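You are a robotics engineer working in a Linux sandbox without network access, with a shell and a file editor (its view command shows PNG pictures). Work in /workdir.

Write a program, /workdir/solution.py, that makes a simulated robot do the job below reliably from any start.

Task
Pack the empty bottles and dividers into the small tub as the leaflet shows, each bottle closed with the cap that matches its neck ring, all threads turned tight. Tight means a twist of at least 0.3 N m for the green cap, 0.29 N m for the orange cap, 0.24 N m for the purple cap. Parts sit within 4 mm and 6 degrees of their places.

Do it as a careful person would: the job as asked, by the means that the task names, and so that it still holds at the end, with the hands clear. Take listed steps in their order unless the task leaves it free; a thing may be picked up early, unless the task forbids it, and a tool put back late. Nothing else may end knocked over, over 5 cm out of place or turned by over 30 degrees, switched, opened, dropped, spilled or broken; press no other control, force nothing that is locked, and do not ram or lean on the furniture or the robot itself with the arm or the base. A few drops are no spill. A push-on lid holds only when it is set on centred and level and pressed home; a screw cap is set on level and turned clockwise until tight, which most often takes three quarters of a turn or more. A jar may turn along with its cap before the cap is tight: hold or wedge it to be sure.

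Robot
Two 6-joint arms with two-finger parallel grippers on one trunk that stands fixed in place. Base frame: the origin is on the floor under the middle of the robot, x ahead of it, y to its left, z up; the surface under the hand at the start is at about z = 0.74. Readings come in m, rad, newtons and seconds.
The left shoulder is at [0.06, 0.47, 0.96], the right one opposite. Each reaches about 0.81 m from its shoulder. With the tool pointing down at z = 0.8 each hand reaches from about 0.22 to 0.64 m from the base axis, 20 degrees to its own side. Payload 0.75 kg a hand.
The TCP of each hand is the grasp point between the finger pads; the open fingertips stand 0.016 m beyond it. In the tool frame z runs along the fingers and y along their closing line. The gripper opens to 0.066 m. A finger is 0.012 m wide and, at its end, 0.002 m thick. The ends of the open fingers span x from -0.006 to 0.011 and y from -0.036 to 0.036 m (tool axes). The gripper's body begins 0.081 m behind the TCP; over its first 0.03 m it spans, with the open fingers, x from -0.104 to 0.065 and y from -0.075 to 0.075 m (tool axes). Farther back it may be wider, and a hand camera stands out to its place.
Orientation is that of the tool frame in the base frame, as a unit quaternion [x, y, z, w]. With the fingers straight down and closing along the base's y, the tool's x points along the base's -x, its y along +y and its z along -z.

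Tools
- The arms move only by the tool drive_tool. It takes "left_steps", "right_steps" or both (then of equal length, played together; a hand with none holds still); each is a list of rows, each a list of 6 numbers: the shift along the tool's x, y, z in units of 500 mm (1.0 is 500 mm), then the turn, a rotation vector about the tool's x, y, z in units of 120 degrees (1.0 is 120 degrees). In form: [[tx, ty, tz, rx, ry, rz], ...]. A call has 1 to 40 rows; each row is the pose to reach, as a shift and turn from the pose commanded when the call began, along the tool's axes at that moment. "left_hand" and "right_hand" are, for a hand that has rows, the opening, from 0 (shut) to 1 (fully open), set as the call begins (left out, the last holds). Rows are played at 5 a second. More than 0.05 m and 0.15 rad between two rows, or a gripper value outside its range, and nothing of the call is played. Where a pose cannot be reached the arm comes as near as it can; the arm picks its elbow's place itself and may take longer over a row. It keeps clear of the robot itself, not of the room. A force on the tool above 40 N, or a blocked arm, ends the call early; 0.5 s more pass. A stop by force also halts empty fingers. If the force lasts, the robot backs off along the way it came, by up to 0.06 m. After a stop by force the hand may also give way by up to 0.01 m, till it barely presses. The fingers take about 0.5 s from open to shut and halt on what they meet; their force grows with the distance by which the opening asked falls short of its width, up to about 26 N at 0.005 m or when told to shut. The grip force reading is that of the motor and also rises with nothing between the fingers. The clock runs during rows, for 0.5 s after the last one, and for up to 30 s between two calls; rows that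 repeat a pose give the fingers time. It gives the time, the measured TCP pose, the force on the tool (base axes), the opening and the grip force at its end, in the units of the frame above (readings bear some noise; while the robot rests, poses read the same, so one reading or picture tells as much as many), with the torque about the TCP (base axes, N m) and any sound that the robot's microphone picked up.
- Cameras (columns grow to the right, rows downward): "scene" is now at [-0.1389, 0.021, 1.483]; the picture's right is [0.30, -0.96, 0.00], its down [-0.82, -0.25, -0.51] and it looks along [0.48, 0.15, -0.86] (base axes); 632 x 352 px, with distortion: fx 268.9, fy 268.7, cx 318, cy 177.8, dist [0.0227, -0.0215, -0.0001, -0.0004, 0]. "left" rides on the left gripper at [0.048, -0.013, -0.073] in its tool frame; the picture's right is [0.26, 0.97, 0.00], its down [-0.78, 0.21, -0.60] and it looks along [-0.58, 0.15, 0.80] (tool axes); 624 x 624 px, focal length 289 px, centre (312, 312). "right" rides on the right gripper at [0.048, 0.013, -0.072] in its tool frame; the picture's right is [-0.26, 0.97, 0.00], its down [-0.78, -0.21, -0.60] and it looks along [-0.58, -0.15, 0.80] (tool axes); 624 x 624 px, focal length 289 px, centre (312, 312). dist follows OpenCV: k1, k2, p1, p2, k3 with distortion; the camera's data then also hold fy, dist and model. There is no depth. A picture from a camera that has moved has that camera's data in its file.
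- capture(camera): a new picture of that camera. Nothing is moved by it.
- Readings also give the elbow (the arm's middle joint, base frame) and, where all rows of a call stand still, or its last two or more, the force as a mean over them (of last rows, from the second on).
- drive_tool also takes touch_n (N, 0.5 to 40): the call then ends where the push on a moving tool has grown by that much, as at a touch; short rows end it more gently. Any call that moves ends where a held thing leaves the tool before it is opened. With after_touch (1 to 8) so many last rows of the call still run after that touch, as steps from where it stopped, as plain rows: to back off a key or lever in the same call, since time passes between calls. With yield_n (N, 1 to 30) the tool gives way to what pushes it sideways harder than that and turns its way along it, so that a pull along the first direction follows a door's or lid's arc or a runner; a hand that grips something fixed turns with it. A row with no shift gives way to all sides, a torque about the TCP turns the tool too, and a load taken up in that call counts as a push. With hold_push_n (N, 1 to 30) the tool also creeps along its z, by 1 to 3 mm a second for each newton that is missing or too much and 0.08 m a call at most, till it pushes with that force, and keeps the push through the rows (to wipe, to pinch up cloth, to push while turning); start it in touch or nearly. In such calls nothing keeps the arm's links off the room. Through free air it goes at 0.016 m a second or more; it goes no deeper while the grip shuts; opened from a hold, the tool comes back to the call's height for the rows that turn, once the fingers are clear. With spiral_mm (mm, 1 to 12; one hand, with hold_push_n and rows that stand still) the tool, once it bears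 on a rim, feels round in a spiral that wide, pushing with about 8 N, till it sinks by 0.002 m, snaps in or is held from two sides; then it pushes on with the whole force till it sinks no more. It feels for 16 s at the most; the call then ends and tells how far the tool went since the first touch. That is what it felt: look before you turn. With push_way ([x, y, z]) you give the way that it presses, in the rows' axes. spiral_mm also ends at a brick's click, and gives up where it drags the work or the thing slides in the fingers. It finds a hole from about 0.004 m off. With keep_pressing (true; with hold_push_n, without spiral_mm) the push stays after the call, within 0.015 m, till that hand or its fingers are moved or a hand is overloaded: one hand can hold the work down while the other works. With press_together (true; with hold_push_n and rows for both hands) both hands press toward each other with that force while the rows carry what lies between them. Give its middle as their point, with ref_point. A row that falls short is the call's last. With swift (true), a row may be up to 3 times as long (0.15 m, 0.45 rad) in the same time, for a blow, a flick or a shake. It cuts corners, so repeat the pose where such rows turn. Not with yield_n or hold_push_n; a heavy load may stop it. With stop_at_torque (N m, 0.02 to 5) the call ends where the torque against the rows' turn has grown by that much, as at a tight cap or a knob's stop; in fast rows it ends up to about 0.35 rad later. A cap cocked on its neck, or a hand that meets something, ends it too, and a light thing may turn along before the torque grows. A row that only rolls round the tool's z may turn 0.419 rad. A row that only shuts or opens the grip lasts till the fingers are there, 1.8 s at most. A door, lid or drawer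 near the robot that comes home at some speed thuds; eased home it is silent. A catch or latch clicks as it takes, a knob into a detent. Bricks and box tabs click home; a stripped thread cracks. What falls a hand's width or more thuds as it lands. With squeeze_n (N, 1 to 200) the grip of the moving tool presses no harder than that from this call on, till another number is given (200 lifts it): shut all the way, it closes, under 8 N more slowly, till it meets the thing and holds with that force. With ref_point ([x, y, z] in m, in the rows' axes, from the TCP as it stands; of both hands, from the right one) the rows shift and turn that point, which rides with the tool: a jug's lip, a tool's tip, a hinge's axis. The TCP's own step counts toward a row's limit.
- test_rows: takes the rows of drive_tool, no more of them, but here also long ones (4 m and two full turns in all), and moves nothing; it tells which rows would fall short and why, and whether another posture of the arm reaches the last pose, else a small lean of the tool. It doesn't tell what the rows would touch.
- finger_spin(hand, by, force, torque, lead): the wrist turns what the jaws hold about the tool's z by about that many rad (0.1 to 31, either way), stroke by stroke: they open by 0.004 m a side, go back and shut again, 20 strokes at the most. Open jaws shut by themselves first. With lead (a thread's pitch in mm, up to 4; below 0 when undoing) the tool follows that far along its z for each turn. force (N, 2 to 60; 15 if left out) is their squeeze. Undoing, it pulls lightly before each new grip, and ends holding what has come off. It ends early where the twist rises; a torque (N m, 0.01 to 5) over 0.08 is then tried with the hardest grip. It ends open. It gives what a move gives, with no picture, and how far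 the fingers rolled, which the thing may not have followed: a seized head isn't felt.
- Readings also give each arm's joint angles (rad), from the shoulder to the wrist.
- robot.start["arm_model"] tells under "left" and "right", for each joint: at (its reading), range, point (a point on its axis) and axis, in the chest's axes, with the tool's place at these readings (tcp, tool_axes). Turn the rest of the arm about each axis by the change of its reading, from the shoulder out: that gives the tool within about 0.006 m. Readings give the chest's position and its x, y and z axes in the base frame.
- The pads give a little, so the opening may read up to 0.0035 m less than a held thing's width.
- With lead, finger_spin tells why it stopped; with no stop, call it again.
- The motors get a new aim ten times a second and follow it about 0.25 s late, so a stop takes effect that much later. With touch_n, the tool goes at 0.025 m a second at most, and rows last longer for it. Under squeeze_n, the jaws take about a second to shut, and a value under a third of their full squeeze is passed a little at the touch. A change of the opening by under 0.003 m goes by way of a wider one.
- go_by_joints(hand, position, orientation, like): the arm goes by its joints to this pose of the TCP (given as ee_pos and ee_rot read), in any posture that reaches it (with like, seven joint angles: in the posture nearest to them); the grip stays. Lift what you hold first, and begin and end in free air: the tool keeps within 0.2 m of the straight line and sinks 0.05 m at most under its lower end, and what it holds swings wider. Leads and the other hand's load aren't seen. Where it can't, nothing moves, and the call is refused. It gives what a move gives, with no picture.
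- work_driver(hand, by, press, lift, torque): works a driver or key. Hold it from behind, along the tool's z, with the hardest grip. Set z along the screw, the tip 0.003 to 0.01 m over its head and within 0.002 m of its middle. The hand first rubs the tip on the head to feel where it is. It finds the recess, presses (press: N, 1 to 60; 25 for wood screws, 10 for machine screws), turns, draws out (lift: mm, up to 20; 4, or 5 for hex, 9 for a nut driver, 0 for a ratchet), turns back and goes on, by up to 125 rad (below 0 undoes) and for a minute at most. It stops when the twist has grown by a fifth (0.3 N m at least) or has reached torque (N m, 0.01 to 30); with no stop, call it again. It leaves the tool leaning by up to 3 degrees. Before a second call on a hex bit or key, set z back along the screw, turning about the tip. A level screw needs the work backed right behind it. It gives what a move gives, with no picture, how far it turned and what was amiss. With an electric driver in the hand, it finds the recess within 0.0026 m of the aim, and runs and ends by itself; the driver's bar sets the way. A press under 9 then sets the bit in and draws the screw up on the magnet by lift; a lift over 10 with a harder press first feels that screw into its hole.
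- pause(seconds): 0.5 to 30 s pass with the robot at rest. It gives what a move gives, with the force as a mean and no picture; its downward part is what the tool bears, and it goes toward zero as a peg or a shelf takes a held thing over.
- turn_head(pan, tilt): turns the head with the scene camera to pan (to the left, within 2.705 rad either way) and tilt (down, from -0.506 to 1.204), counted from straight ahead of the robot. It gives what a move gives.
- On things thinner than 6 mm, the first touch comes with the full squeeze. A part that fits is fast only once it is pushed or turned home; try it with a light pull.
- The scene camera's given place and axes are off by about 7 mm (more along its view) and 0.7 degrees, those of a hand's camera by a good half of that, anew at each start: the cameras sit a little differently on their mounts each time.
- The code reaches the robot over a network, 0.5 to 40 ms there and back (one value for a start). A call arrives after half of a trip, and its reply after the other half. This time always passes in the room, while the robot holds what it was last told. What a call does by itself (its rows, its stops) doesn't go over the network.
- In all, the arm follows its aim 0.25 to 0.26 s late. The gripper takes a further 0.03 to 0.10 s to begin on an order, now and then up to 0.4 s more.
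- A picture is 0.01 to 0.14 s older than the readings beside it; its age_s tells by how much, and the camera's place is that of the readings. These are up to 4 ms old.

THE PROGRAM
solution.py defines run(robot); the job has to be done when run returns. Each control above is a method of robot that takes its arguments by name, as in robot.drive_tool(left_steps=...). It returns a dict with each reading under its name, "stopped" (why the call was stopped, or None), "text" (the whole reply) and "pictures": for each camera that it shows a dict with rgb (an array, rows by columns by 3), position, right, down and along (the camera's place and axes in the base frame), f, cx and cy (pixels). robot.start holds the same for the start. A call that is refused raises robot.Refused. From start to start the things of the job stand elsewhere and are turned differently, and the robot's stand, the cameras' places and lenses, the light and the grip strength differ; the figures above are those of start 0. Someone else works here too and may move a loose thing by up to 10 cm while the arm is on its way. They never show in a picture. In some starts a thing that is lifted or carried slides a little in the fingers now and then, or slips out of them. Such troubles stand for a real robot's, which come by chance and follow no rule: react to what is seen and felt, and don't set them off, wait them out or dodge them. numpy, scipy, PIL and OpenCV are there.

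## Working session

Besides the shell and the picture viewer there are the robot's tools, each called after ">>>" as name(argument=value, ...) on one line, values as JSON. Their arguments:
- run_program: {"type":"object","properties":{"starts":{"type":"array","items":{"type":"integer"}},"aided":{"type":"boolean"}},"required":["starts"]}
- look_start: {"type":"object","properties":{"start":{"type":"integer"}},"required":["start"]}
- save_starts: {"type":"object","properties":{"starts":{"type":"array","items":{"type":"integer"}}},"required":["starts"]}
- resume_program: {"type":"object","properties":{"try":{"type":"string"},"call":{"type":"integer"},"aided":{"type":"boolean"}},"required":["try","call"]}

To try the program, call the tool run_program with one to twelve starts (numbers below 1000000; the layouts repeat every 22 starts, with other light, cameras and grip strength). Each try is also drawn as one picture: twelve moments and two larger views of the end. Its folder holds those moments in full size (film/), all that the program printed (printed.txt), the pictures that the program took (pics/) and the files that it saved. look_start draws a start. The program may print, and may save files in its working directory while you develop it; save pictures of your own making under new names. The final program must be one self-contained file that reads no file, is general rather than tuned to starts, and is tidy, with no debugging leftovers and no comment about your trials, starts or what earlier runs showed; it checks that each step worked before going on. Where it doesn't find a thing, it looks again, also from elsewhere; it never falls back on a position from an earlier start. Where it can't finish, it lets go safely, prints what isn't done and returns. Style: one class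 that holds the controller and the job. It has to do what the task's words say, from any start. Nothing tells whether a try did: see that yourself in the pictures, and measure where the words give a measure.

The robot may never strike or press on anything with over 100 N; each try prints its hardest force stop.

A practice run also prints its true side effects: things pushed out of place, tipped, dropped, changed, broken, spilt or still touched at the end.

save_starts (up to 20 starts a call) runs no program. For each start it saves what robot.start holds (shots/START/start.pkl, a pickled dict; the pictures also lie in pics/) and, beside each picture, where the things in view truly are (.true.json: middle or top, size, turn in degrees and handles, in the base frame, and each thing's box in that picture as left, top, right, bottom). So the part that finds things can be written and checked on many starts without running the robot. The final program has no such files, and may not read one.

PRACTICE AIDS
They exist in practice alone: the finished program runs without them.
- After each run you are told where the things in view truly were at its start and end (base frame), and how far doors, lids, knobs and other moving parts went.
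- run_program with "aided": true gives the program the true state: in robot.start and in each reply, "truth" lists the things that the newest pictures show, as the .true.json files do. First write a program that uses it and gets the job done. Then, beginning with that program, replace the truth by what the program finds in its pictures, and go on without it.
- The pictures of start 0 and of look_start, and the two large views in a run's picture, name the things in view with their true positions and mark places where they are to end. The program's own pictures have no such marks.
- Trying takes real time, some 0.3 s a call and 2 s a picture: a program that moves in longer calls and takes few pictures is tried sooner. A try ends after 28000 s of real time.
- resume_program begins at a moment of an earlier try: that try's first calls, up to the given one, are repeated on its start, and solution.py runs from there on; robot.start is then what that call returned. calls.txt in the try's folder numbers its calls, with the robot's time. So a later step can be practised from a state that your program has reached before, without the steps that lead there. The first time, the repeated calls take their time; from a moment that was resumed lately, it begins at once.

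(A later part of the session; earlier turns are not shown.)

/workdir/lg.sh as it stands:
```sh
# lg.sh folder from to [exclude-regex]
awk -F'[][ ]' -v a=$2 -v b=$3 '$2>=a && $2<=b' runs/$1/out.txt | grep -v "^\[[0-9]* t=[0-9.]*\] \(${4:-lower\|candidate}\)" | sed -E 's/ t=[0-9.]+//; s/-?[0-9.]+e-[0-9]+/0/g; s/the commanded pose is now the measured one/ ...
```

>>> run_program(starts=[19,35,45,46,47,48,49,54,55,58,60,61], aided=true)

```text
start 19: the program ran to its end; ended at 2535 s after 1577 calls; force stops 0; side effects: none; picture: runs/031_start19/film.png
truly, at the start (base frame, m): small tub middle [0.593, -0.091, 0.785], turned -155.0 degrees; long divider middle [0.382, -0.104, 0.796], turned -64.0 degrees; short divider middle [0.317, -0.135, 0.796], turned -64.0 degrees; short divider middle [0.35, -0.119, 0.796], turned -64.0 degrees; small lime bottle middle [0.538, 0.082, 0.767], turned 90.0 degrees; small lime bottle middle [0.495, -0.513, 0.767], turned 81.0 degrees; small peach bottle middle [0.501, -0.387, 0.767], turned -92.0 degrees; small peach bottle middle [0.578, 0.296, 0.767], turned -88.0 degrees; small cherry bottle middle [0.531, 0.183, 0.767], turned 87.0 degrees; small cherry bottle middle [0.578, -0.274, 0.767], turned 94.0 degrees; green cap middle [0.327, -0.397, 0.747], turned -93.0 degrees; green cap middle [0.371, 0.071, 0.747], turned -95.0 degrees; orange cap middle [0.324, 0.256, 0.747], turned -90.0 degrees; orange cap middle [0.37, -0.269, 0.747], turned -91.0 degrees; purple cap middle [0.317, -0.472, 0.747], turned -94.0 degrees; purple cap middle [0.358, 0.172, 0.747], turned -87.0 degrees
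truly, at the end (base frame, m): small tub middle [0.377, 0.171, 0.785], turned -30.0 degrees; long divider middle [0.378, 0.171, 0.792], turned 150.0 degrees; short divider middle [0.406, 0.154, 0.792], turned -120.0 degrees; short divider middle [0.349, 0.187, 0.792], turned -120.0 degrees; small lime bottle middle [0.418, 0.107, 0.838], turned 66.0 degrees; small lime bottle middle [0.452, 0.166, 0.838], turned -75.0 degrees; small peach bottle middle [0.394, 0.198, 0.838], turned -79.0 degrees; small peach bottle middle [0.364, 0.141, 0.838], turned 74.0 degrees; small cherry bottle middle [0.304, 0.175, 0.838], turned 15.0 degrees; small cherry bottle middle [0.338, 0.234, 0.838], turned -76.0 degrees; green cap middle [0.418, 0.107, 0.928], turned -29.0 degrees; green cap middle [0.452, 0.166, 0.928], turned 67.0 degrees; orange cap middle [0.394, 0.198, 0.928], turned -171.0 degrees; orange cap middle [0.364, 0.141, 0.928], turned -64.0 degrees; purple cap middle [0.304, 0.175, 0.928], turned -58.0 degrees; purple cap middle [0.338, 0.234, 0.928], turned 153.0 degrees

start 35: the program ran to its end; ended at 1989 s after 1154 calls; force stops 0; side effects: none; picture: runs/031_start35/film.png
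truly, at the start (base frame, m): small tub middle [0.499, 0.003, 0.785], turned -103.0 degrees; long divider middle [0.345, -0.013, 0.796], turned -82.0 degrees; short divider middle [0.274, -0.023, 0.796], turned -82.0 degrees; short divider middle [0.31, -0.018, 0.796], turned -82.0 degrees; small lime bottle middle [0.456, 0.193, 0.767], turned 94.0 degrees; small lime bottle middle [0.486, -0.363, 0.767], turned 92.0 degrees; small peach bottle middle [0.513, -0.269, 0.767], turned -90.0 degrees; small peach bottle middle [0.561, 0.394, 0.767], turned -96.0 degrees; small cherry bottle middle [0.454, 0.287, 0.767], turned 89.0 degrees; small cherry bottle middle [0.447, -0.178, 0.767], turned 90.0 degrees; green cap middle [0.277, -0.298, 0.747], turned -89.0 degrees; green cap middle [0.258, 0.189, 0.747], turned -84.0 degrees; orange cap middle [0.314, 0.367, 0.747], turned -88.0 degrees; orange cap middle [0.276, -0.138, 0.747], turned -99.0 degrees; purple cap middle [0.27, -0.377, 0.747], turned -92.0 degrees; purple cap middle [0.259, 0.283, 0.747], turned -91.0 degrees
truly, at the end (base frame, m): small tub middle [0.371, 0.172, 0.785], turned 151.0 degrees; long divider middle [0.372, 0.172, 0.792], turned 151.0 degrees; short divider middle [0.343, 0.188, 0.792], turned 61.0 degrees; short divider middle [0.4, 0.157, 0.792], turned 61.0 degrees; small lime bottle middle [0.3, 0.175, 0.838], turned 128.0 degrees; small lime bottle middle [0.332, 0.234, 0.838], turned -124.0 degrees; small peach bottle middle [0.388, 0.201, 0.838], turned -140.0 degrees; small peach bottle middle [0.357, 0.142, 0.838], turned 106.0 degrees; small cherry bottle middle [0.415, 0.111, 0.838], turned 136.0 degrees; small cherry bottle middle [0.444, 0.171, 0.838], turned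 -103.0 degrees; green cap middle [0.3, 0.175, 0.928], turned -152.0 degrees; green cap middle [0.332, 0.234, 0.928], turned 167.0 degrees; orange cap middle [0.388, 0.201, 0.928], turned 89.0 degrees; orange cap middle [0.357, 0.142, 0.928], turned -177.0 degrees; purple cap middle [0.415, 0.111, 0.928], turned -142.0 degrees; purple cap middle [0.444, 0.171, 0.928], turned -125.0 degrees

start 45: the program ran to its end; ended at 1763 s after 1060 calls; force stops 0; side effects: none; picture: runs/031_start45/film.png
truly, at the start (base frame, m): small tub middle [0.621, 0.108, 0.785], turned 138.0 degrees; long divider middle [0.458, 0.032, 0.796], turned -85.0 degrees; short divider middle [0.386, 0.027, 0.796], turned -85.0 degrees; short divider middle [0.422, 0.03, 0.796], turned -85.0 degrees; small lime bottle middle [0.613, 0.283, 0.767], turned 89.0 degrees; small lime bottle middle [0.627, -0.323, 0.767], turned 95.0 degrees; small peach bottle middle [0.555, -0.189, 0.767], turned -89.0 degrees; small peach bottle middle [0.517, 0.501, 0.767], turned -80.0 degrees; small cherry bottle middle [0.549, 0.378, 0.767], turned 95.0 degrees; small cherry bottle middle [0.582, -0.076, 0.767], turned 89.0 degrees; green cap middle [0.392, -0.191, 0.747], turned -94.0 degrees; green cap middle [0.368, 0.215, 0.747], turned -81.0 degrees; orange cap middle [0.346, 0.444, 0.747], turned -87.0 degrees; orange cap middle [0.396, -0.089, 0.747], turned -83.0 degrees; purple cap middle [0.433, -0.301, 0.747], turned -86.0 degrees; purple cap middle [0.395, 0.386, 0.747], turned -92.0 degrees
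truly, at the end (base frame, m): small tub middle [0.417, -0.201, 0.785], turned -157.0 degrees; long divider middle [0.417, -0.202, 0.792], turned 23.0 degrees; short divider middle [0.447, -0.189, 0.792], turned 113.0 degrees; short divider middle [0.387, -0.214, 0.792], turned 113.0 degrees; small lime bottle middle [0.49, -0.204, 0.838], turned 134.0 degrees; small lime bottle middle [0.465, -0.146, 0.838], turned -68.0 degrees; small peach bottle middle [0.405, -0.172, 0.838], turned -53.0 degrees; small peach bottle middle [0.431, -0.232, 0.838], turned 128.0 degrees; small cherry bottle middle [0.37, -0.255, 0.838], turned 127.0 degrees; small cherry bottle middle [0.343, -0.196, 0.838], turned -60.0 degrees; green cap middle [0.49, -0.204, 0.928], turned -168.0 degrees; green cap middle [0.465, -0.146, 0.928], turned -133.0 degrees; orange cap middle [0.405, -0.172, 0.928], turned 137.0 degrees; orange cap middle [0.431, -0.232, 0.928], turned -152.0 degrees; purple cap middle [0.37, -0.255, 0.928], turned -122.0 degrees; purple cap middle [0.343, -0.196, 0.928], turned 135.0 degrees

start 46: the program ran to its end; ended at 1845 s after 1075 calls; force stops 0; side effects: none; picture: runs/031_start46/film.png
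truly, at the start (base frame, m): small tub middle [0.587, 0.053, 0.785], turned 104.0 degrees; long divider middle [0.4, 0.092, 0.796], turned -118.0 degrees; short divider middle [0.337, 0.126, 0.796], turned -118.0 degrees; short divider middle [0.368, 0.109, 0.796], turned -118.0 degrees; small lime bottle middle [0.54, 0.235, 0.767], turned 94.0 degrees; small lime bottle middle [0.537, -0.318, 0.767], turned 90.0 degrees; small peach bottle middle [0.513, -0.222, 0.767], turned -89.0 degrees; small peach bottle middle [0.596, 0.452, 0.767], turned -97.0 degrees; small cherry bottle middle [0.57, 0.327, 0.767], turned 90.0 degrees; small cherry bottle middle [0.563, -0.126, 0.767], turned 88.0 degrees; green cap middle [0.364, -0.258, 0.747], turned -89.0 degrees; green cap middle [0.323, 0.24, 0.747], turned -86.0 degrees; orange cap middle [0.302, 0.41, 0.747], turned -87.0 degrees; orange cap middle [0.307, -0.077, 0.747], turned -100.0 degrees; purple cap middle [0.4, -0.341, 0.747], turned -91.0 degrees; purple cap middle [0.387, 0.34, 0.747], turned -93.0 degrees
truly, at the end (base frame, m): small tub middle [0.388, -0.176, 0.785], turned -154.0 degrees; long divider middle [0.388, -0.176, 0.792], turned 26.0 degrees; short divider middle [0.418, -0.162, 0.792], turned -64.0 degrees; short divider middle [0.359, -0.19, 0.792], turned 116.0 degrees; small lime bottle middle [0.462, -0.175, 0.838], turned 141.0 degrees; small lime bottle middle [0.433, -0.117, 0.838], turned -108.0 degrees; small peach bottle middle [0.373, -0.145, 0.838], turned -30.0 degrees; small peach bottle middle [0.403, -0.204, 0.838], turned 101.0 degrees; small cherry bottle middle [0.344, -0.231, 0.838], turned 113.0 degrees; small cherry bottle middle [0.316, -0.173, 0.838],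 turned -90.0 degrees; green cap middle [0.462, -0.175, 0.928], turned -72.0 degrees; green cap middle [0.433, -0.117, 0.928], turned 3.0 degrees; orange cap middle [0.373, -0.145, 0.928], turned -27.0 degrees; orange cap middle [0.403, -0.204, 0.928], turned 121.0 degrees; purple cap middle [0.344, -0.231, 0.928], turned 158.0 degrees; purple cap middle [0.316, -0.173, 0.928], turned -24.0 degrees

start 47: the program ran to its end; ended at 523 s after 294 calls; force stops 0; side effects: none; picture: runs/031_start47/film.png
truly, at the start (base frame, m): small tub middle [0.587, -0.052, 0.785], turned 30.0 degrees; long divider middle [0.391, -0.031, 0.796], turned -72.0 degrees; short divider middle [0.322, -0.054, 0.796], turned -72.0 degrees; short divider middle [0.356, -0.043, 0.796], turned -72.0 degrees; small lime bottle middle [0.501, 0.142, 0.767], turned 90.0 degrees; small lime bottle middle [0.53, -0.432, 0.767], turned 90.0 degrees; small peach bottle middle [0.561, -0.328, 0.767], turned -89.0 degrees; small peach bottle middle [0.572, 0.352, 0.767], turned -88.0 degrees; small cherry bottle middle [0.487, 0.23, 0.767], turned 92.0 degrees; small cherry bottle middle [0.509, -0.226, 0.767], turned 89.0 degrees; green cap middle [0.293, -0.338, 0.747], turned -93.0 degrees; green cap middle [0.317, 0.126, 0.747], turned -86.0 degrees; orange cap middle [0.343, 0.303, 0.747], turned -87.0 degrees; orange cap middle [0.369, -0.216, 0.747], turned -91.0 degrees; purple cap middle [0.334, -0.443, 0.747], turned -89.0 degrees; purple cap middle [0.33, 0.239, 0.747], turned -92.0 degrees
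truly, at the end (base frame, m): small tub middle [0.587, -0.052, 0.785], turned 30.0 degrees; long divider middle [0.383, -0.041, 0.796], turned -79.0 degrees; short divider middle [0.317, -0.057, 0.796], turned -80.0 degrees; short divider middle [0.352, -0.05, 0.796], turned -80.0 degrees; small lime bottle middle [0.635, 0.463, 0.767], turned -111.0 degrees; small lime bottle middle [0.53, -0.432, 0.767], turned 90.0 degrees; small peach bottle middle [0.561, -0.328, 0.767], turned -89.0 degrees; small peach bottle middle [0.572, 0.352, 0.767], turned -88.0 degrees; small cherry bottle middle [0.395, 0.473, 0.767], turned -109.0 degrees; small cherry bottle middle [0.509, -0.226, 0.767], turned 89.0 degrees; green cap middle [0.293, -0.338, 0.747], turned -93.0 degrees; green cap middle [0.269, 0.463, 0.747], turned -41.0 degrees; orange cap middle [0.311, 0.431, 0.747], turned -118.0 degrees; orange cap middle [0.369, -0.216, 0.747], turned -91.0 degrees; purple cap middle [0.334, -0.443, 0.747], turned -89.0 degrees; purple cap middle [0.372, 0.397, 0.747], turned -62.0 degrees
Stopped early: the tub could not be brought into reach.
Not done: one long divider is not in its place.
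Not done: one short divider is not in its place.
Not done: one short divider is not in its place.
Not done: one green bottle is not in its place.
Not done: one orange bottle is not in its place.
Not done: one purple bottle is not in its place.
Not done: one green bottle is not in its place.
Not done: one orange bottle is not in its place.
Not done: one purple bottle is not in its place.
Not done: one green cap is not in its place.
Not done: one orange cap is not in its place.
Not done: one purple cap is not in its place.
Not done: one green cap is not in its place.
Not done: one orange cap is not in its place.
Not done: one purple cap is not in its place.

start 48: the program ran to its end; ended at 1741 s after 1022 calls; force stops 0; side effects: none; picture: runs/031_start48/film.png
truly, at the start (base frame, m): small tub middle [0.56, -0.077, 0.785], turned -92.0 degrees; long divider middle [0.386, -0.147, 0.796], turned -104.0 degrees; short divider middle [0.316, -0.13, 0.796], turned -104.0 degrees; short divider middle [0.351, -0.139, 0.796], turned -104.0 degrees; small lime bottle middle [0.562, 0.093, 0.767], turned 88.0 degrees; small lime bottle middle [0.5, -0.526, 0.767], turned 83.0 degrees; small peach bottle middle [0.474, -0.415, 0.767], turned -96.0 degrees; small peach bottle middle [0.567, 0.285, 0.767], turned -88.0 degrees; small cherry bottle middle [0.516, 0.191, 0.767], turned 90.0 degrees; small cherry bottle middle [0.602, -0.269, 0.767], turned 95.0 degrees; green cap middle [0.336, -0.379, 0.747], turned -95.0 degrees; green cap middle [0.353, 0.053, 0.747], turned -93.0 degrees; orange cap middle [0.338, 0.238, 0.747], turned -94.0 degrees; orange cap middle [0.363, -0.283, 0.747], turned -91.0 degrees; purple cap middle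 [0.336, -0.475, 0.747], turned -91.0 degrees; purple cap middle [0.372, 0.172, 0.747], turned -86.0 degrees
truly, at the end (base frame, m): small tub middle [0.378, 0.168, 0.785], turned 149.0 degrees; long divider middle [0.379, 0.168, 0.792], turned 149.0 degrees; short divider middle [0.351, 0.184, 0.792], turned 59.0 degrees; short divider middle [0.406, 0.151, 0.792], turned 59.0 degrees; small lime bottle middle [0.307, 0.172, 0.838], turned 119.0 degrees; small lime bottle middle [0.339, 0.229, 0.838], turned -89.0 degrees; small peach bottle middle [0.397, 0.195, 0.838], turned -139.0 degrees; small peach bottle middle [0.363, 0.14, 0.838], turned 73.0 degrees; small cherry bottle middle [0.417, 0.108, 0.838], turned 119.0 degrees; small cherry bottle middle [0.452, 0.164, 0.838], turned -107.0 degrees; green cap middle [0.307, 0.172, 0.928], turned -48.0 degrees; green cap middle [0.339, 0.229, 0.928], turned -85.0 degrees; orange cap middle [0.397, 0.195, 0.928], turned -171.0 degrees; orange cap middle [0.363, 0.14, 0.928], turned -77.0 degrees; purple cap middle [0.417, 0.108, 0.928], turned -51.0 degrees; purple cap middle [0.452, 0.164, 0.928], turned 165.0 degrees

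start 49: the program ran to its end; ended at 1321 s after 773 calls; force stops 0; side effects: none; picture: runs/031_start49/film.png
truly, at the start (base frame, m): small tub middle [0.587, 0.043, 0.785], turned -93.0 degrees; long divider middle [0.448, 0.025, 0.796], turned -61.0 degrees; short divider middle [0.385, -0.01, 0.796], turned -61.0 degrees; short divider middle [0.416, 0.007, 0.796], turned -61.0 degrees; small lime bottle middle [0.58, 0.232, 0.767], turned 91.0 degrees; small lime bottle middle [0.567, -0.371, 0.767], turned 84.0 degrees; small peach bottle middle [0.585, -0.249, 0.767], turned -93.0 degrees; small peach bottle middle [0.581, 0.446, 0.767], turned -83.0 degrees; small cherry bottle middle [0.525, 0.328, 0.767], turned 92.0 degrees; small cherry bottle middle [0.549, -0.122, 0.767], turned 91.0 degrees; green cap middle [0.377, -0.251, 0.747], turned -92.0 degrees; green cap middle [0.416, 0.207, 0.747], turned -92.0 degrees; orange cap middle [0.414, 0.396, 0.747], turned -91.0 degrees; orange cap middle [0.421, -0.136, 0.747], turned -86.0 degrees; purple cap middle [0.368, -0.344, 0.747], turned -89.0 degrees; purple cap middle [0.352, 0.335, 0.747], turned -90.0 degrees
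truly, at the end (base frame, m): small tub middle [0.418, -0.193, 0.785], turned -152.0 degrees; long divider middle [0.418, -0.193, 0.792], turned -152.0 degrees; short divider middle [0.389, -0.208, 0.792], turned -61.0 degrees; short divider middle [0.447, -0.177, 0.792], turned -61.0 degrees; small lime bottle middle [0.346, -0.197, 0.838], turned -37.0 degrees; small lime bottle middle [0.375, -0.251, 0.838], turned 124.0 degrees; small peach bottle middle [0.434, -0.218, 0.838], turned 133.0 degrees; small peach bottle middle [0.404, -0.167, 0.838], turned -73.0 degrees; small cherry bottle middle [0.462, -0.135, 0.838], turned -52.0 degrees; small cherry bottle middle [0.492, -0.187, 0.838], turned 124.0 degrees; green cap middle [0.346, -0.197, 0.928], turned 91.0 degrees; green cap middle [0.416, 0.207, 0.747], turned -92.0 degrees; orange cap middle [0.414, 0.396, 0.747], turned -91.0 degrees; orange cap middle [0.404, -0.167, 0.928], turned -22.0 degrees; purple cap middle [0.552, -0.479, 0.747], turned 46.0 degrees; purple cap middle [0.352, 0.335, 0.747], turned -90.0 degrees
Stopped early: there is no room to lay the purple cap down.
Not done: one purple cap is not in its place.
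Not done: one green cap is not in its place.
Not done: one orange cap is not in its place.
Not done: one purple cap is not in its place.

start 54: the program ran to its end; ended at 1912 s after 1121 calls; force stops 0; side effects: none; picture: runs/031_start54/film.png
truly, at the start (base frame, m): small tub middle [0.553, 0.05, 0.785], turned -4.0 degrees; long divider middle [0.378, 0.041, 0.796], turned -96.0 degrees; short divider middle [0.306, 0.048, 0.796], turned -96.0 degrees; short divider middle [0.342, 0.044, 0.796], turned -96.0 degrees; small lime bottle middle [0.521, 0.197, 0.767], turned 89.0 degrees; small lime bottle middle [0.495, -0.379, 0.767], turned 82.0 degrees; small peach bottle middle [0.607, -0.234, 0.767], turned -89.0 degrees; small peach bottle middle [0.562, 0.439, 0.767], turned -79.0 degrees; small cherry bottle middle [0.55, 0.3, 0.767], turned 88.0 degrees; small cherry bottle middle [0.58, -0.106, 0.767], turned 93.0 degrees; green cap middle [0.307, -0.28, 0.747], turned -94.0 degrees; green cap middle [0.366, 0.204, 0.747], turned -94.0 degrees; orange cap middle [0.39, 0.396, 0.747], turned -87.0 degrees; orange cap middle [0.447, -0.153, 0.747], turned -82.0 degrees; purple cap middle [0.352, -0.36, 0.747], turned -93.0 degrees; purple cap middle [0.365, 0.343, 0.747], turned -88.0 degrees
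truly, at the end (base frame, m): small tub middle [0.394, -0.18, 0.785], turned -156.0 degrees; long divider middle [0.393, -0.181, 0.792], turned 24.0 degrees; short divider middle [0.364, -0.194, 0.792], turned 114.0 degrees; short divider middle [0.423, -0.167, 0.792], turned 114.0 degrees; small lime bottle middle [0.346, -0.236, 0.838], turned 128.0 degrees; small lime bottle middle [0.322, -0.176, 0.838], turned -82.0 degrees; small peach bottle middle [0.381, -0.15, 0.838], turned -21.0 degrees; small peach bottle middle [0.408, -0.209, 0.838], turned 159.0 degrees; small cherry bottle middle [0.467, -0.184, 0.838], turned 150.0 degrees; small cherry bottle middle [0.441, -0.125, 0.838], turned -103.0 degrees; green cap middle [0.346, -0.236, 0.928], turned -98.0 degrees; green cap middle [0.322, -0.176, 0.928], turned 97.0 degrees; orange cap middle [0.381, -0.15, 0.928], turned 86.0 degrees; orange cap middle [0.408, -0.209, 0.928], turned -165.0 degrees; purple cap middle [0.467, -0.184, 0.928], turned 173.0 degrees; purple cap middle [0.441, -0.125, 0.928], turned 57.0 degrees

start 55: the program ran to its end; ended at 1659 s after 970 calls; force stops 0; side effects: empty peach1/cap on the floor; picture: runs/031_start55/film.png
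truly, at the start (base frame, m): small tub middle [0.523, 0.006, 0.785], turned -90.0 degrees; long divider middle [0.395, 0.026, 0.796], turned -66.0 degrees; short divider middle [0.33, -0.004, 0.796], turned -66.0 degrees; short divider middle [0.362, 0.011, 0.796], turned -66.0 degrees; small lime bottle middle [0.524, 0.184, 0.767], turned 92.0 degrees; small lime bottle middle [0.532, -0.383, 0.767], turned 85.0 degrees; small peach bottle middle [0.54, -0.257, 0.767], turned -87.0 degrees; small peach bottle middle [0.7, 0.378, 0.767], turned -94.0 degrees; small cherry bottle middle [0.536, 0.274, 0.767], turned 90.0 degrees; small cherry bottle middle [0.57, -0.164, 0.767], turned 87.0 degrees; green cap middle [0.331, -0.303, 0.747], turned -91.0 degrees; green cap middle [0.371, 0.192, 0.747], turned -91.0 degrees; orange cap middle [0.303, 0.366, 0.747], turned -85.0 degrees; orange cap middle [0.435, -0.164, 0.747], turned -97.0 degrees; purple cap middle [0.358, -0.392, 0.747], turned -91.0 degrees; purple cap middle [0.401, 0.304, 0.747], turned -94.0 degrees
truly, at the end (base frame, m): small tub middle [0.382, -0.193, 0.785], turned 19.0 degrees; long divider middle [0.382, -0.193, 0.792], turned -161.0 degrees; short divider middle [0.413, -0.183, 0.792], turned 108.0 degrees; short divider middle [0.351, -0.204, 0.792], turned 109.0 degrees; small lime bottle middle [0.456, -0.201, 0.838], turned 140.0 degrees; small lime bottle middle [0.433, -0.142, 0.838], turned -56.0 degrees; small peach bottle middle [0.375, -0.164, 0.838], turned -58.0 degrees; small peach bottle middle [0.388, -0.222, 0.838], turned 94.0 degrees; small cherry bottle middle [0.329, -0.243, 0.838], turned 124.0 degrees; small cherry bottle middle [0.309, -0.185, 0.838],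 turned -42.0 degrees; green cap middle [0.456, -0.201, 0.928], turned -68.0 degrees; green cap middle [0.433, -0.142, 0.928], turned 96.0 degrees; orange cap middle [0.388, -0.222, 0.928], turned -131.0 degrees; purple cap middle [0.329, -0.243, 0.928], turned -176.0 degrees; purple cap middle [0.401, 0.304, 0.747], turned -94.0 degrees
Stopped early: the orange cap is nowhere to be seen.
Not done: one orange cap is not in its place.
Not done: one purple cap is not in its place.

start 58: the program ran to its end; ended at 2164 s after 1290 calls; force stops 0; side effects: none; picture: runs/031_start58/film.png
truly, at the start (base frame, m): small tub middle [0.609, -0.039, 0.785], turned -86.0 degrees; long divider middle [0.443, -0.117, 0.796], turned -79.0 degrees; short divider middle [0.373, -0.13, 0.796], turned -79.0 degrees; short divider middle [0.408, -0.124, 0.796], turned -79.0 degrees; small lime bottle middle [0.618, 0.144, 0.767], turned 92.0 degrees; small lime bottle middle [0.658, -0.431, 0.767], turned 93.0 degrees; small peach bottle middle [0.594, -0.306, 0.767], turned -92.0 degrees; small peach bottle middle [0.598, 0.328, 0.767], turned -91.0 degrees; small cherry bottle middle [0.582, 0.231, 0.767], turned 90.0 degrees; small cherry bottle middle [0.591, -0.216, 0.767], turned 92.0 degrees; green cap middle [0.427, -0.343, 0.747], turned -91.0 degrees; green cap middle [0.417, 0.116, 0.747], turned -83.0 degrees; orange cap middle [0.41, 0.334, 0.747], turned -90.0 degrees; orange cap middle [0.364, -0.227, 0.747], turned -94.0 degrees; purple cap middle [0.405, -0.435, 0.747], turned -91.0 degrees; purple cap middle [0.382, 0.236, 0.747], turned -89.0 degrees
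truly, at the end (base frame, m): small tub middle [0.395, 0.174, 0.785], turned 142.0 degrees; long divider middle [0.395, 0.175, 0.792], turned 142.0 degrees; short divider middle [0.369, 0.194, 0.792], turned 52.0 degrees; short divider middle [0.42, 0.154, 0.792], turned 53.0 degrees; small lime bottle middle [0.324, 0.19, 0.838], turned 165.0 degrees; small lime bottle middle [0.365, 0.241, 0.838], turned -138.0 degrees; small peach bottle middle [0.414, 0.2, 0.838], turned -159.0 degrees; small peach bottle middle [0.375, 0.148, 0.838], turned 97.0 degrees; small cherry bottle middle [0.427, 0.108, 0.838], turned 127.0 degrees; small cherry bottle middle [0.467, 0.161, 0.838], turned -114.0 degrees; green cap middle [0.324, 0.19, 0.928], turned -123.0 degrees; green cap middle [0.365, 0.241, 0.928], turned -98.0 degrees; orange cap middle [0.414, 0.2, 0.928], turned 72.0 degrees; orange cap middle [0.375, 0.148, 0.928], turned 172.0 degrees; purple cap middle [0.427, 0.108, 0.928], turned -121.0 degrees; purple cap middle [0.467, 0.161, 0.928], turned -154.0 degrees

start 60: the program ran to its end; ended at 2025 s after 1167 calls; force stops 0; side effects: none; picture: runs/031_start60/film.png
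truly, at the start (base frame, m): small tub middle [0.568, 0.117, 0.785], turned 178.0 degrees; long divider middle [0.369, 0.126, 0.796], turned -89.0 degrees; short divider middle [0.297, 0.124, 0.796], turned -89.0 degrees; short divider middle [0.333, 0.125, 0.796], turned -89.0 degrees; small lime bottle middle [0.536, 0.273, 0.767], turned 90.0 degrees; small lime bottle middle [0.56, -0.276, 0.767], turned 92.0 degrees; small peach bottle middle [0.542, -0.181, 0.767], turned -90.0 degrees; small peach bottle middle [0.616, 0.487, 0.767], turned -95.0 degrees; small cherry bottle middle [0.541, 0.383, 0.767], turned 94.0 degrees; small cherry bottle middle [0.602, -0.065, 0.767], turned 100.0 degrees; green cap middle [0.331, -0.209, 0.747], turned -93.0 degrees; green cap middle [0.329, 0.275, 0.747], turned -84.0 degrees; orange cap middle [0.344, 0.455, 0.747], turned -88.0 degrees; orange cap middle [0.338, -0.048, 0.747], turned -98.0 degrees; purple cap middle [0.41, -0.293, 0.747], turned -87.0 degrees; purple cap middle [0.333, 0.354, 0.747], turned -81.0 degrees
truly, at the end (base frame, m): small tub middle [0.393, -0.172, 0.785], turned 24.0 degrees; long divider middle [0.393, -0.172, 0.792], turned 24.0 degrees; short divider middle [0.363, -0.186, 0.792], turned 114.0 degrees; short divider middle [0.423, -0.16, 0.792], turned 114.0 degrees; small lime bottle middle [0.347, -0.227, 0.838], turned 104.0 degrees; small lime bottle middle [0.32, -0.17, 0.838], turned -111.0 degrees; small peach bottle middle [0.381, -0.142, 0.838], turned -75.0 degrees; small peach bottle middle [0.407, -0.201, 0.838], turned 159.0 degrees; small cherry bottle middle [0.468, -0.176, 0.838], turned 132.0 degrees; small cherry bottle middle [0.44, -0.115, 0.838],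 turned -111.0 degrees; green cap middle [0.347, -0.227, 0.928], turned -169.0 degrees; green cap middle [0.32, -0.17, 0.928], turned 16.0 degrees; orange cap middle [0.381, -0.142, 0.928], turned -16.0 degrees; orange cap middle [0.407, -0.201, 0.928], turned 157.0 degrees; purple cap middle [0.468, -0.176, 0.928], turned -176.0 degrees; purple cap middle [0.44, -0.115, 0.928], turned -20.0 degrees

start 61: the program ran to its end; ended at 1770 s after 1048 calls; force stops 0; side effects: none; picture: runs/031_start61/film.png
truly, at the start (base frame, m): small tub middle [0.576, 0.094, 0.785], turned -20.0 degrees; long divider middle [0.415, 0.173, 0.796], turned -90.0 degrees; short divider middle [0.343, 0.174, 0.796], turned -90.0 degrees; short divider middle [0.379, 0.174, 0.796], turned -90.0 degrees; small lime bottle middle [0.552, 0.256, 0.767], turned 91.0 degrees; small lime bottle middle [0.545, -0.299, 0.767], turned 92.0 degrees; small peach bottle middle [0.515, -0.174, 0.767], turned -93.0 degrees; small peach bottle middle [0.513, 0.507, 0.767], turned -78.0 degrees; small cherry bottle middle [0.467, 0.352, 0.767], turned 96.0 degrees; small cherry bottle middle [0.558, -0.076, 0.767], turned 94.0 degrees; green cap middle [0.347, -0.225, 0.747], turned -92.0 degrees; green cap middle [0.307, 0.25, 0.747], turned -84.0 degrees; orange cap middle [0.35, 0.472, 0.747], turned -91.0 degrees; orange cap middle [0.404, -0.086, 0.747], turned -81.0 degrees; purple cap middle [0.357, -0.329, 0.747], turned -85.0 degrees; purple cap middle [0.336, 0.37, 0.747], turned -87.0 degrees
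truly, at the end (base frame, m): small tub middle [0.389, -0.175, 0.785], turned -155.0 degrees; long divider middle [0.389, -0.176, 0.792], turned 25.0 degrees; short divider middle [0.359, -0.189, 0.792], turned 115.0 degrees; short divider middle [0.419, -0.161, 0.792], turned 115.0 degrees; small lime bottle middle [0.345, -0.231, 0.838], turned 107.0 degrees; small lime bottle middle [0.316, -0.173, 0.838], turned -86.0 degrees; small peach bottle middle [0.376, -0.146, 0.838], turned -53.0 degrees; small peach bottle middle [0.404, -0.204, 0.838], turned 160.0 degrees; small cherry bottle middle [0.462, -0.178, 0.838], turned -172.0 degrees; small cherry bottle middle [0.436, -0.117, 0.838], turned -80.0 degrees; green cap middle [0.345, -0.231, 0.928], turned 135.0 degrees; green cap middle [0.316, -0.173, 0.928], turned 15.0 degrees; orange cap middle [0.376, -0.146, 0.928], turned -19.0 degrees; orange cap middle [0.404, -0.204, 0.928], turned -166.0 degrees; purple cap middle [0.462, -0.178, 0.928], turned 179.0 degrees; purple cap middle [0.436, -0.117, 0.928], turned -28.0 degrees
```

```bash
cd /workdir; bash lg.sh 031_start47 40 300 'candidate\|lower\|held\|take' 200 | grep -v "spot cap\|spot bottle" | head -60
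```

```text
[56] checkpoint survey call 56 cpu 27.9 wall 19:03:05
[56] aside bottle purple [0.5002 0.2488 0.0627] [0.397 0.49 2.793] 2.504
[70] aside bottle green [0.5181 0.1616 0.02704] [0.637 0.49 2.793] 6.976
[87] aside cap orange [0.3567 0.3169 0] [0.317 0.445 1.571] 7.228
[103] aside cap purple [0.3451 0.2525 0] [0.377 0.415 1.571] 7.863
[117] aside cap green [0.3355 0.1406 0] [0.277 0.475 1.571] 8.307
[131] station [0.5757 -0.04549 0.5362] [0.38 0.175 2.688] 9796 -0.99
[131] drag left 19 19 [0.5757 -0.04549 0.5362] [0.38 0.175 -0.4538] 6.939
[134] spot tub small k38 0.3964 [-4.9 -7.4 0.0 0.0 0.0 28.6] | err [-11.8 -2.4 0.0] tilt 0 yaw 2.363
[134] find again tub small table
[144] spot tub small k41 0.9447 [0.5114 -0.6432 0 0 0 -1.128] | err [-10.6 6.2 0.0] tilt 0 yaw 0.6566
[156] spot tub small k42 0.3313 [-2.9 -6.0 0.0 0.0 0.0 31.8] | err [-10.0 -0.5 0.0] tilt 0 yaw 2.476
[156] find again tub small table
[166] spot tub small k45 0.9377 [0.03313 -0.15 0 0 0 -0.07269] | err [-10.5 6.1 0.0] tilt 0 yaw 0.6525
[170] station [0.5765 -0.04589 0.535] [0.38 0.175 2.688] 9898 -0.9888
[170] drag left 18 18 [0.5765 -0.04589 0.535] [0.38 0.175 -0.4538] 6.252
[172] spot tub small k46 0.3848 [-4.2 -4.9 0.0 0.0 0.0 25.9] | err [-11.6 -0.2 0.0] tilt 0 yaw 2.136
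[172] find again tub small table
[182] spot tub small k49 0.9454 [-0.1197 0.04531 0 0 0 0.2234] | err [-10.6 6.1 0.0] tilt 0 yaw 0.6653
[192] spot tub small k50 0.3773 [-7.2 -6.2 0.0 0.0 0.0 47.4] | err [-13.7 -2.9 0.0] tilt 0 yaw 3.383
[192] find again tub small table
[202] spot tub small k53 0.9387 [0.1406 0.01632 0 0 0 -0.332] | err [-10.5 6.2 0.0] tilt 0 yaw 0.6462
[206] station [0.5765 -0.04583 0.5349] [0.38 0.175 2.688] 9893 -0.9887
[206] drag left 18 18 [0.5765 -0.04583 0.5349] [0.38 0.175 -0.4538] 6.242
[208] spot tub small k54 0.3883 [-4.0 -4.5 0.0 0.0 0.0 24.5] | err [-11.6 0.3 0.0] tilt 0 yaw 2.049
[208] find again tub small table
[218] spot tub small k57 0.9386 [-0.1783 0.08238 0 0 0 0.4892] | err [-10.7 6.2 0.0] tilt 0 yaw 0.6743
[228] spot tub small k58 0.411 [-4.8 -6.6 0.0 0.0 0.0 35.0] | err [-11.4 -2.0 0.0] tilt 0 yaw 2.679
[228] station [0.5756 -0.05396 0.5704] [0.38 0.175 2.688] 1.007e+04 -1.024
[228] drag left 19 19 [0.5756 -0.05396 0.5704] [0.38 0.175 -0.4538] 6.921
[230] spot tub small k59 0.5171 [-3.7 2.5 0.0 0.0 0.0 0.5] | err [-15.9 -1.8 0.0] tilt 0 yaw 2.706
[236] spot tub small k60 0.4266 [-4.1 -1.5 0.0 0.0 0.0 2.1] | err [-18.6 -5.3 0.0] tilt 0 yaw 2.829
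[236] station [0.5684 -0.05731 0.573] [0.38 0.175 2.688] 9715 -1.027
[236] drag left 20 20 [0.5684 -0.05731 0.573] [0.38 0.175 -0.4538] 7.485
[238] spot tub small k61 0.5024 [-4.6 1.8 0.0 0.0 0.0 0.8] | err [-23.4 -6.3 0.0] tilt 0 yaw 2.875
[244] spot tub small k62 0.4593 [0.1 -1.6 0.0 0.0 0.0 -21.6] | err [-22.4 -7.6 0.0] tilt 0 yaw 1.636
[244] station [0.5646 -0.05962 0.5522] [0.38 0.175 2.688] 9727 -1.006
[244] drag left 19 19 [0.5646 -0.05962 0.5522] [0.38 0.175 -0.4538] 7.893
[246] spot tub small k63 0.4442 [-0.9 2.3 0.0 0.0 0.0 9.0] | err [-24.4 -6.2 0.0] tilt 0 yaw 2.152
[253] spot tub small k64 0.4663 [0.9 -2.5 0.0 0.0 0.0 -21.2] | err [-22.3 -7.8 0.0] tilt 0 yaw 0.9363
[253] station [0.5647 -0.05981 0.5399] [0.38 0.175 2.688] 9837 -0.9937
[253] drag left 19 19 [0.5647 -0.05981 0.5399] [0.38 0.175 -0.4538] 7.681
[255] spot tub small k65 0.4755 [-1.0 2.3 0.0 0.0 0.0 17.0] | err [-24.3 -6.3 0.0] tilt 0 yaw 1.908
[261] spot tub small k66 0.4631 [0.5 -2.0 0.0 0.0 0.0 -28.8] | err [-22.9 -7.8 0.0] tilt 0 yaw 0.2584
[261] station [0.5641 -0.05979 0.5281] [0.38 0.175 2.688] 9883 -0.9819
[261] drag left 19 19 [0.5641 -0.05979 0.5281] [0.38 0.175 -0.4538] 7.549
[263] spot tub small k67 0.4683 [0.8 2.8 0.0 0.0 0.0 22.1] | err [-23.6 -4.9 0.0] tilt 0 yaw 1.527
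[269] spot tub small k68 0.4208 [-1.7 0.3 0.0 0.0 0.0 -4.2] | err [-25.2 -5.5 0.0] tilt 0 yaw 1.287
[269] station [0.5618 -0.05755 0.5461] [0.38 0.175 2.688] 9429 -0.9998
[269] drag left 19 19 [0.5618 -0.05755 0.5461] [0.38 0.175 -0.4538] 7.933
[271] spot tub small k69 0.4868 [0.1 -1.5 0.0 0.0 0.0 20.4] | err [-24.4 -6.7 0.0] tilt 0 yaw 2.453
[277] spot tub small k70 0.4218 [-0.3 -1.3 0.0 0.0 0.0 -22.4] | err [-24.0 -8.0 0.0] tilt 0 yaw 1.169
[277] station [0.563 -0.05999 0.544] [0.38 0.175 2.688] 9696 -0.9978
[277] drag left 19 19 [0.563 -0.05999 0.544] [0.38 0.175 -0.4538] 8.005
[279] spot tub small k71 0.4333 [0.1 1.5 0.0 0.0 0.0 16.7] | err [-24.6 -6.6 0.0] tilt 0 yaw 2.125
[285] spot tub small k72 0.4251 [-0.9 0.2 0.0 0.0 0.0 -25.2] | err [-25.5 -6.9 0.0] tilt 0 yaw 0.6832
[285] station [0.5615 -0.05894 0.5355] [0.38 0.175 2.688] 9575 -0.9893
[285] drag left 19 19 [0.5615 -0.05894 0.5355] [0.38 0.175 -0.4538] 7.969
[287] spot tub small k73 0.4828 [1.6 -0.0 0.0 0.0 0.0 28.9] | err [-24.1 -6.1 0.0] tilt 0 yaw 2.337
[293] spot tub small k74 0.447 [-1.6 -0.5 0.0 0.0 0.0 -34.1] | err [-25.2 -7.4 0.0] tilt 0 yaw 0.3815
```

```bash
cd /workdir; python3 tg.py '031_start[45][95]' | cut -c1-330;  python3 tg.py '031_start19' | cut -c1-400; python3 tg.py '031_start58' | cut -c1-400
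```

```text
== 031_start45
gre  [515 H51 h0.4 h0.4 D-1.0(z192 t1 d1.0) S291T(210,b-40) R S440F(60,b-40) 7/60 34/59 36/58 40/58b-41 43/58b-42
ora  [570 H51 h2.2 h0.5 D-0.6(z192 t1 d0.0) S293T(225,b-46) R S435F(87,b-50) 0/87 27/87 31/86 29/84 36/83 41/82 41/81 46/80
pur  [631 H50 h5.4 h0.9 h1.1 h0.9 h0.5 D-1.7(z194 t1 d1.0) S295T(256,b-49) R S437F(114,b-49) -8/114 18/114 37/113 39/111 43/110
gre  [740 H52 h3.7 h0.1 D-0.1(z192 t0 d1.0) S296T(78,b-66) R S434F(300,b-66) -7/300 19/300 40/299 41/298 46/296 51/295
ora  [816 H50 h4.8 h0.7 h0.7 h0.1 D-0.5(z192 t0 d1.0) S294T(347,b-52) R S446F(197,b-52) 3/196 30/196 32/194 30/193 29/191 38/190 60/190
pur  [902 H51 h2.8 h1.1 h1.2 h0.5 D-8.0(z200 t1 d1.4) h1.8 h0.4 D-1.5(z194 t1 d1.4) S291T(354,b-61) R S447F(198,b-61) 12/198 32/197 27/195 53/195
== 031_start49
gre  [545 H52 h2.3 h1.2 h1.1 h0.8 h0.4 D-1.1(z192 t1 d0.0) S290T(283,b-36) R S441F(133,b-36) 5/132 26/132 43/131 42/130 46/128
ora  [614 H51 h2.5 h0.8 h0.9 h1.7 h0.9 h1.1 D-2.7(z194 t1 d1.4) S292T(197,b-66) R S441F(52,b-70) -19/52 10/52 40/51 49/50
...  [705 H52 h0.9 h0.6 h0.8 h0.9 h0.4 D-11.5(z202 t0 d0.9) h1.0 h0.8 h0.6 D-6.5(z198 t0 d0.0) h5.5
== 031_start55
gre  [566 H51 h4.9 h1.4 h0.2 D-2.1(z192 t1 d1.0) S301T(296,b-42) R S443F(154,b-42) -12/153 16/153 40/153 43/152b-43 49/151
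ora  [628 H52 h5.0 h1.5 h0.6 D-9.3(z200 t1 d1.0) h2.2 h0.6 h1.4 h0.9 h2.8 [705 H52 h0.9 h0.4 D-2.0(z192 t1 d1.4) S291T(284,b-72) R S434F(141,b-72) -8/141 22/140 37/139 37/138 43/137 44/135 47/134
pur  [768 H50 h8.5 h0.1 D-2.1(z194 t1 d1.1) S294T(207,b-52) R S439F(62,b-52) -3/62 26/62 39/61 40/59
gre  [852 H50 h2.1 h1.3 h0.4 D-2.4(z194 t1 d0.0) S294T(296,b-56) R S435F(154,b-56) -6/154 27/153 41/153 46/152
...  !!left None heard: thud [travel <genexpr> swing follow play] !!right None heard: thud, thud [travel <genexpr> swing follow play]
== 031_start19
gre  [875 H51 h8.1 h0.3 D1.2(z194 t0 d1.5) S294T(286,b105) R S432F(149,b105) 5/149 26/148 32/147 34/145 34/144 40/143 46/141
ora  [935 H51 h8.6 h0.4 D-6.0(z200 t1 d0.0) h0.6 h1.6 h1.1 h0.2 D-6.7(z202 t1 d0.0) h2.2 h0.3 D-6.9(z202 t1 d0.9) h2.0 h0.2 D0.3(z194 t0 d0.9) R S297T(60,b104) R S443F(275,b104) 9/275 29/274 30/273 30/271 29/270 29/269 37/267 45/267
pur  [1035 H51 h6.4 h0.8 h0.6 h0.4 D-6.1(z200 t1 d1.0) h1.6 h1.1 h1.1 h1.0 h0.7 h0.3 D-7.4(z202 t1 d1.0) h3.5 h0.6 h0.2 D0.0(z194 t1 d0.9) R S297T(23,b104) R S445F(235,b104) 4/235 27/234 31/233 31/231 30/230 43/229
gre  [1221 H52 h2.6 h0.8 h1.9 h1.1 h0.6 D-0.3(z194 t1 d1.5) S304T(47,b65) R S440F(272,b65) 5/272 26/272 39/270 43/269 43/268 46/266 49/265
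ora  [1313 H51 h5.7 h1.5 h0.3 D-6.5(z202 t1 d0.9) h0.6 D-5.8(z200 t1 d0.0) h2.9 h0.0 D-6.3(z202 t1 d1.0) h1.6 h0.8 h0.3 D0.8(z194 t0 d1.5) S291T(8,b75) R S432F(227,b75) -3/226 26/226 30/225 36/223 40/222 43/221
pur  [1419 H51 h6.2 h1.0 h1.1 h0.2 D1.3(z194 t1 d0.9) S294T(75,b17) R S436F(293,b17) 5/292 28/292 36/291 38/289 36/288 43/286
== 031_start58
gre  [503 H51 h4.0 h0.6 h0.6 h0.1 D-0.3(z192 t1 d0.0) S300T(178,b54) R S436F(42,b54) -5/42 23/42 39/41 44/41b53 45/39
ora  [569 H52 h1.6 h0.7 h1.0 h0.1 D-1.3(z194 t1 d0.0) S302T(20,b54) R S446F(235,b54) -8/235 28/234 27/233 31/232 37/231b53 39/231b52 35/231b51 50/230b50
pur  [645 H50 h3.5 h0.7 h0.6 h0.5 D0.4(z192 t0 d1.0) S304T(106,b72) R S445F(324,b72) 0/324 24/323 25/322 23/320 43/319
gre  [751 H50 h4.4 h1.2 h0.8 h0.8 h1.1 h0.6 D-0.9(z194 t1 d0.0) S290T(227,b158) R S440F(76,b158) -20/76 16/76 39/75 42/74 42/72 51/71
ora  [850 H50 h4.4 h0.6 h0.6 D-7.5(z200 t1 d0.0) h0.6 h0.8 h0.1 D-6.6(z200 t1 d1.0) h5.4 [919 H50 h0.6 h3.7 [996 H50 h2.0 h2.1 h0.9 h1.2 h0.7 h0.5 D-2.3(z194 t1 d1.1) S304T(209,b98) R S435F(77,b98) -11/77 14/77 38/76 44/75
pur  [1090 H50 h7.9 h1.3 h0.5 D-2.6(z194 t1 d0.0) R S297T(253,b123) R S438F(113,b123) -8/113 22/112 40/112
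```

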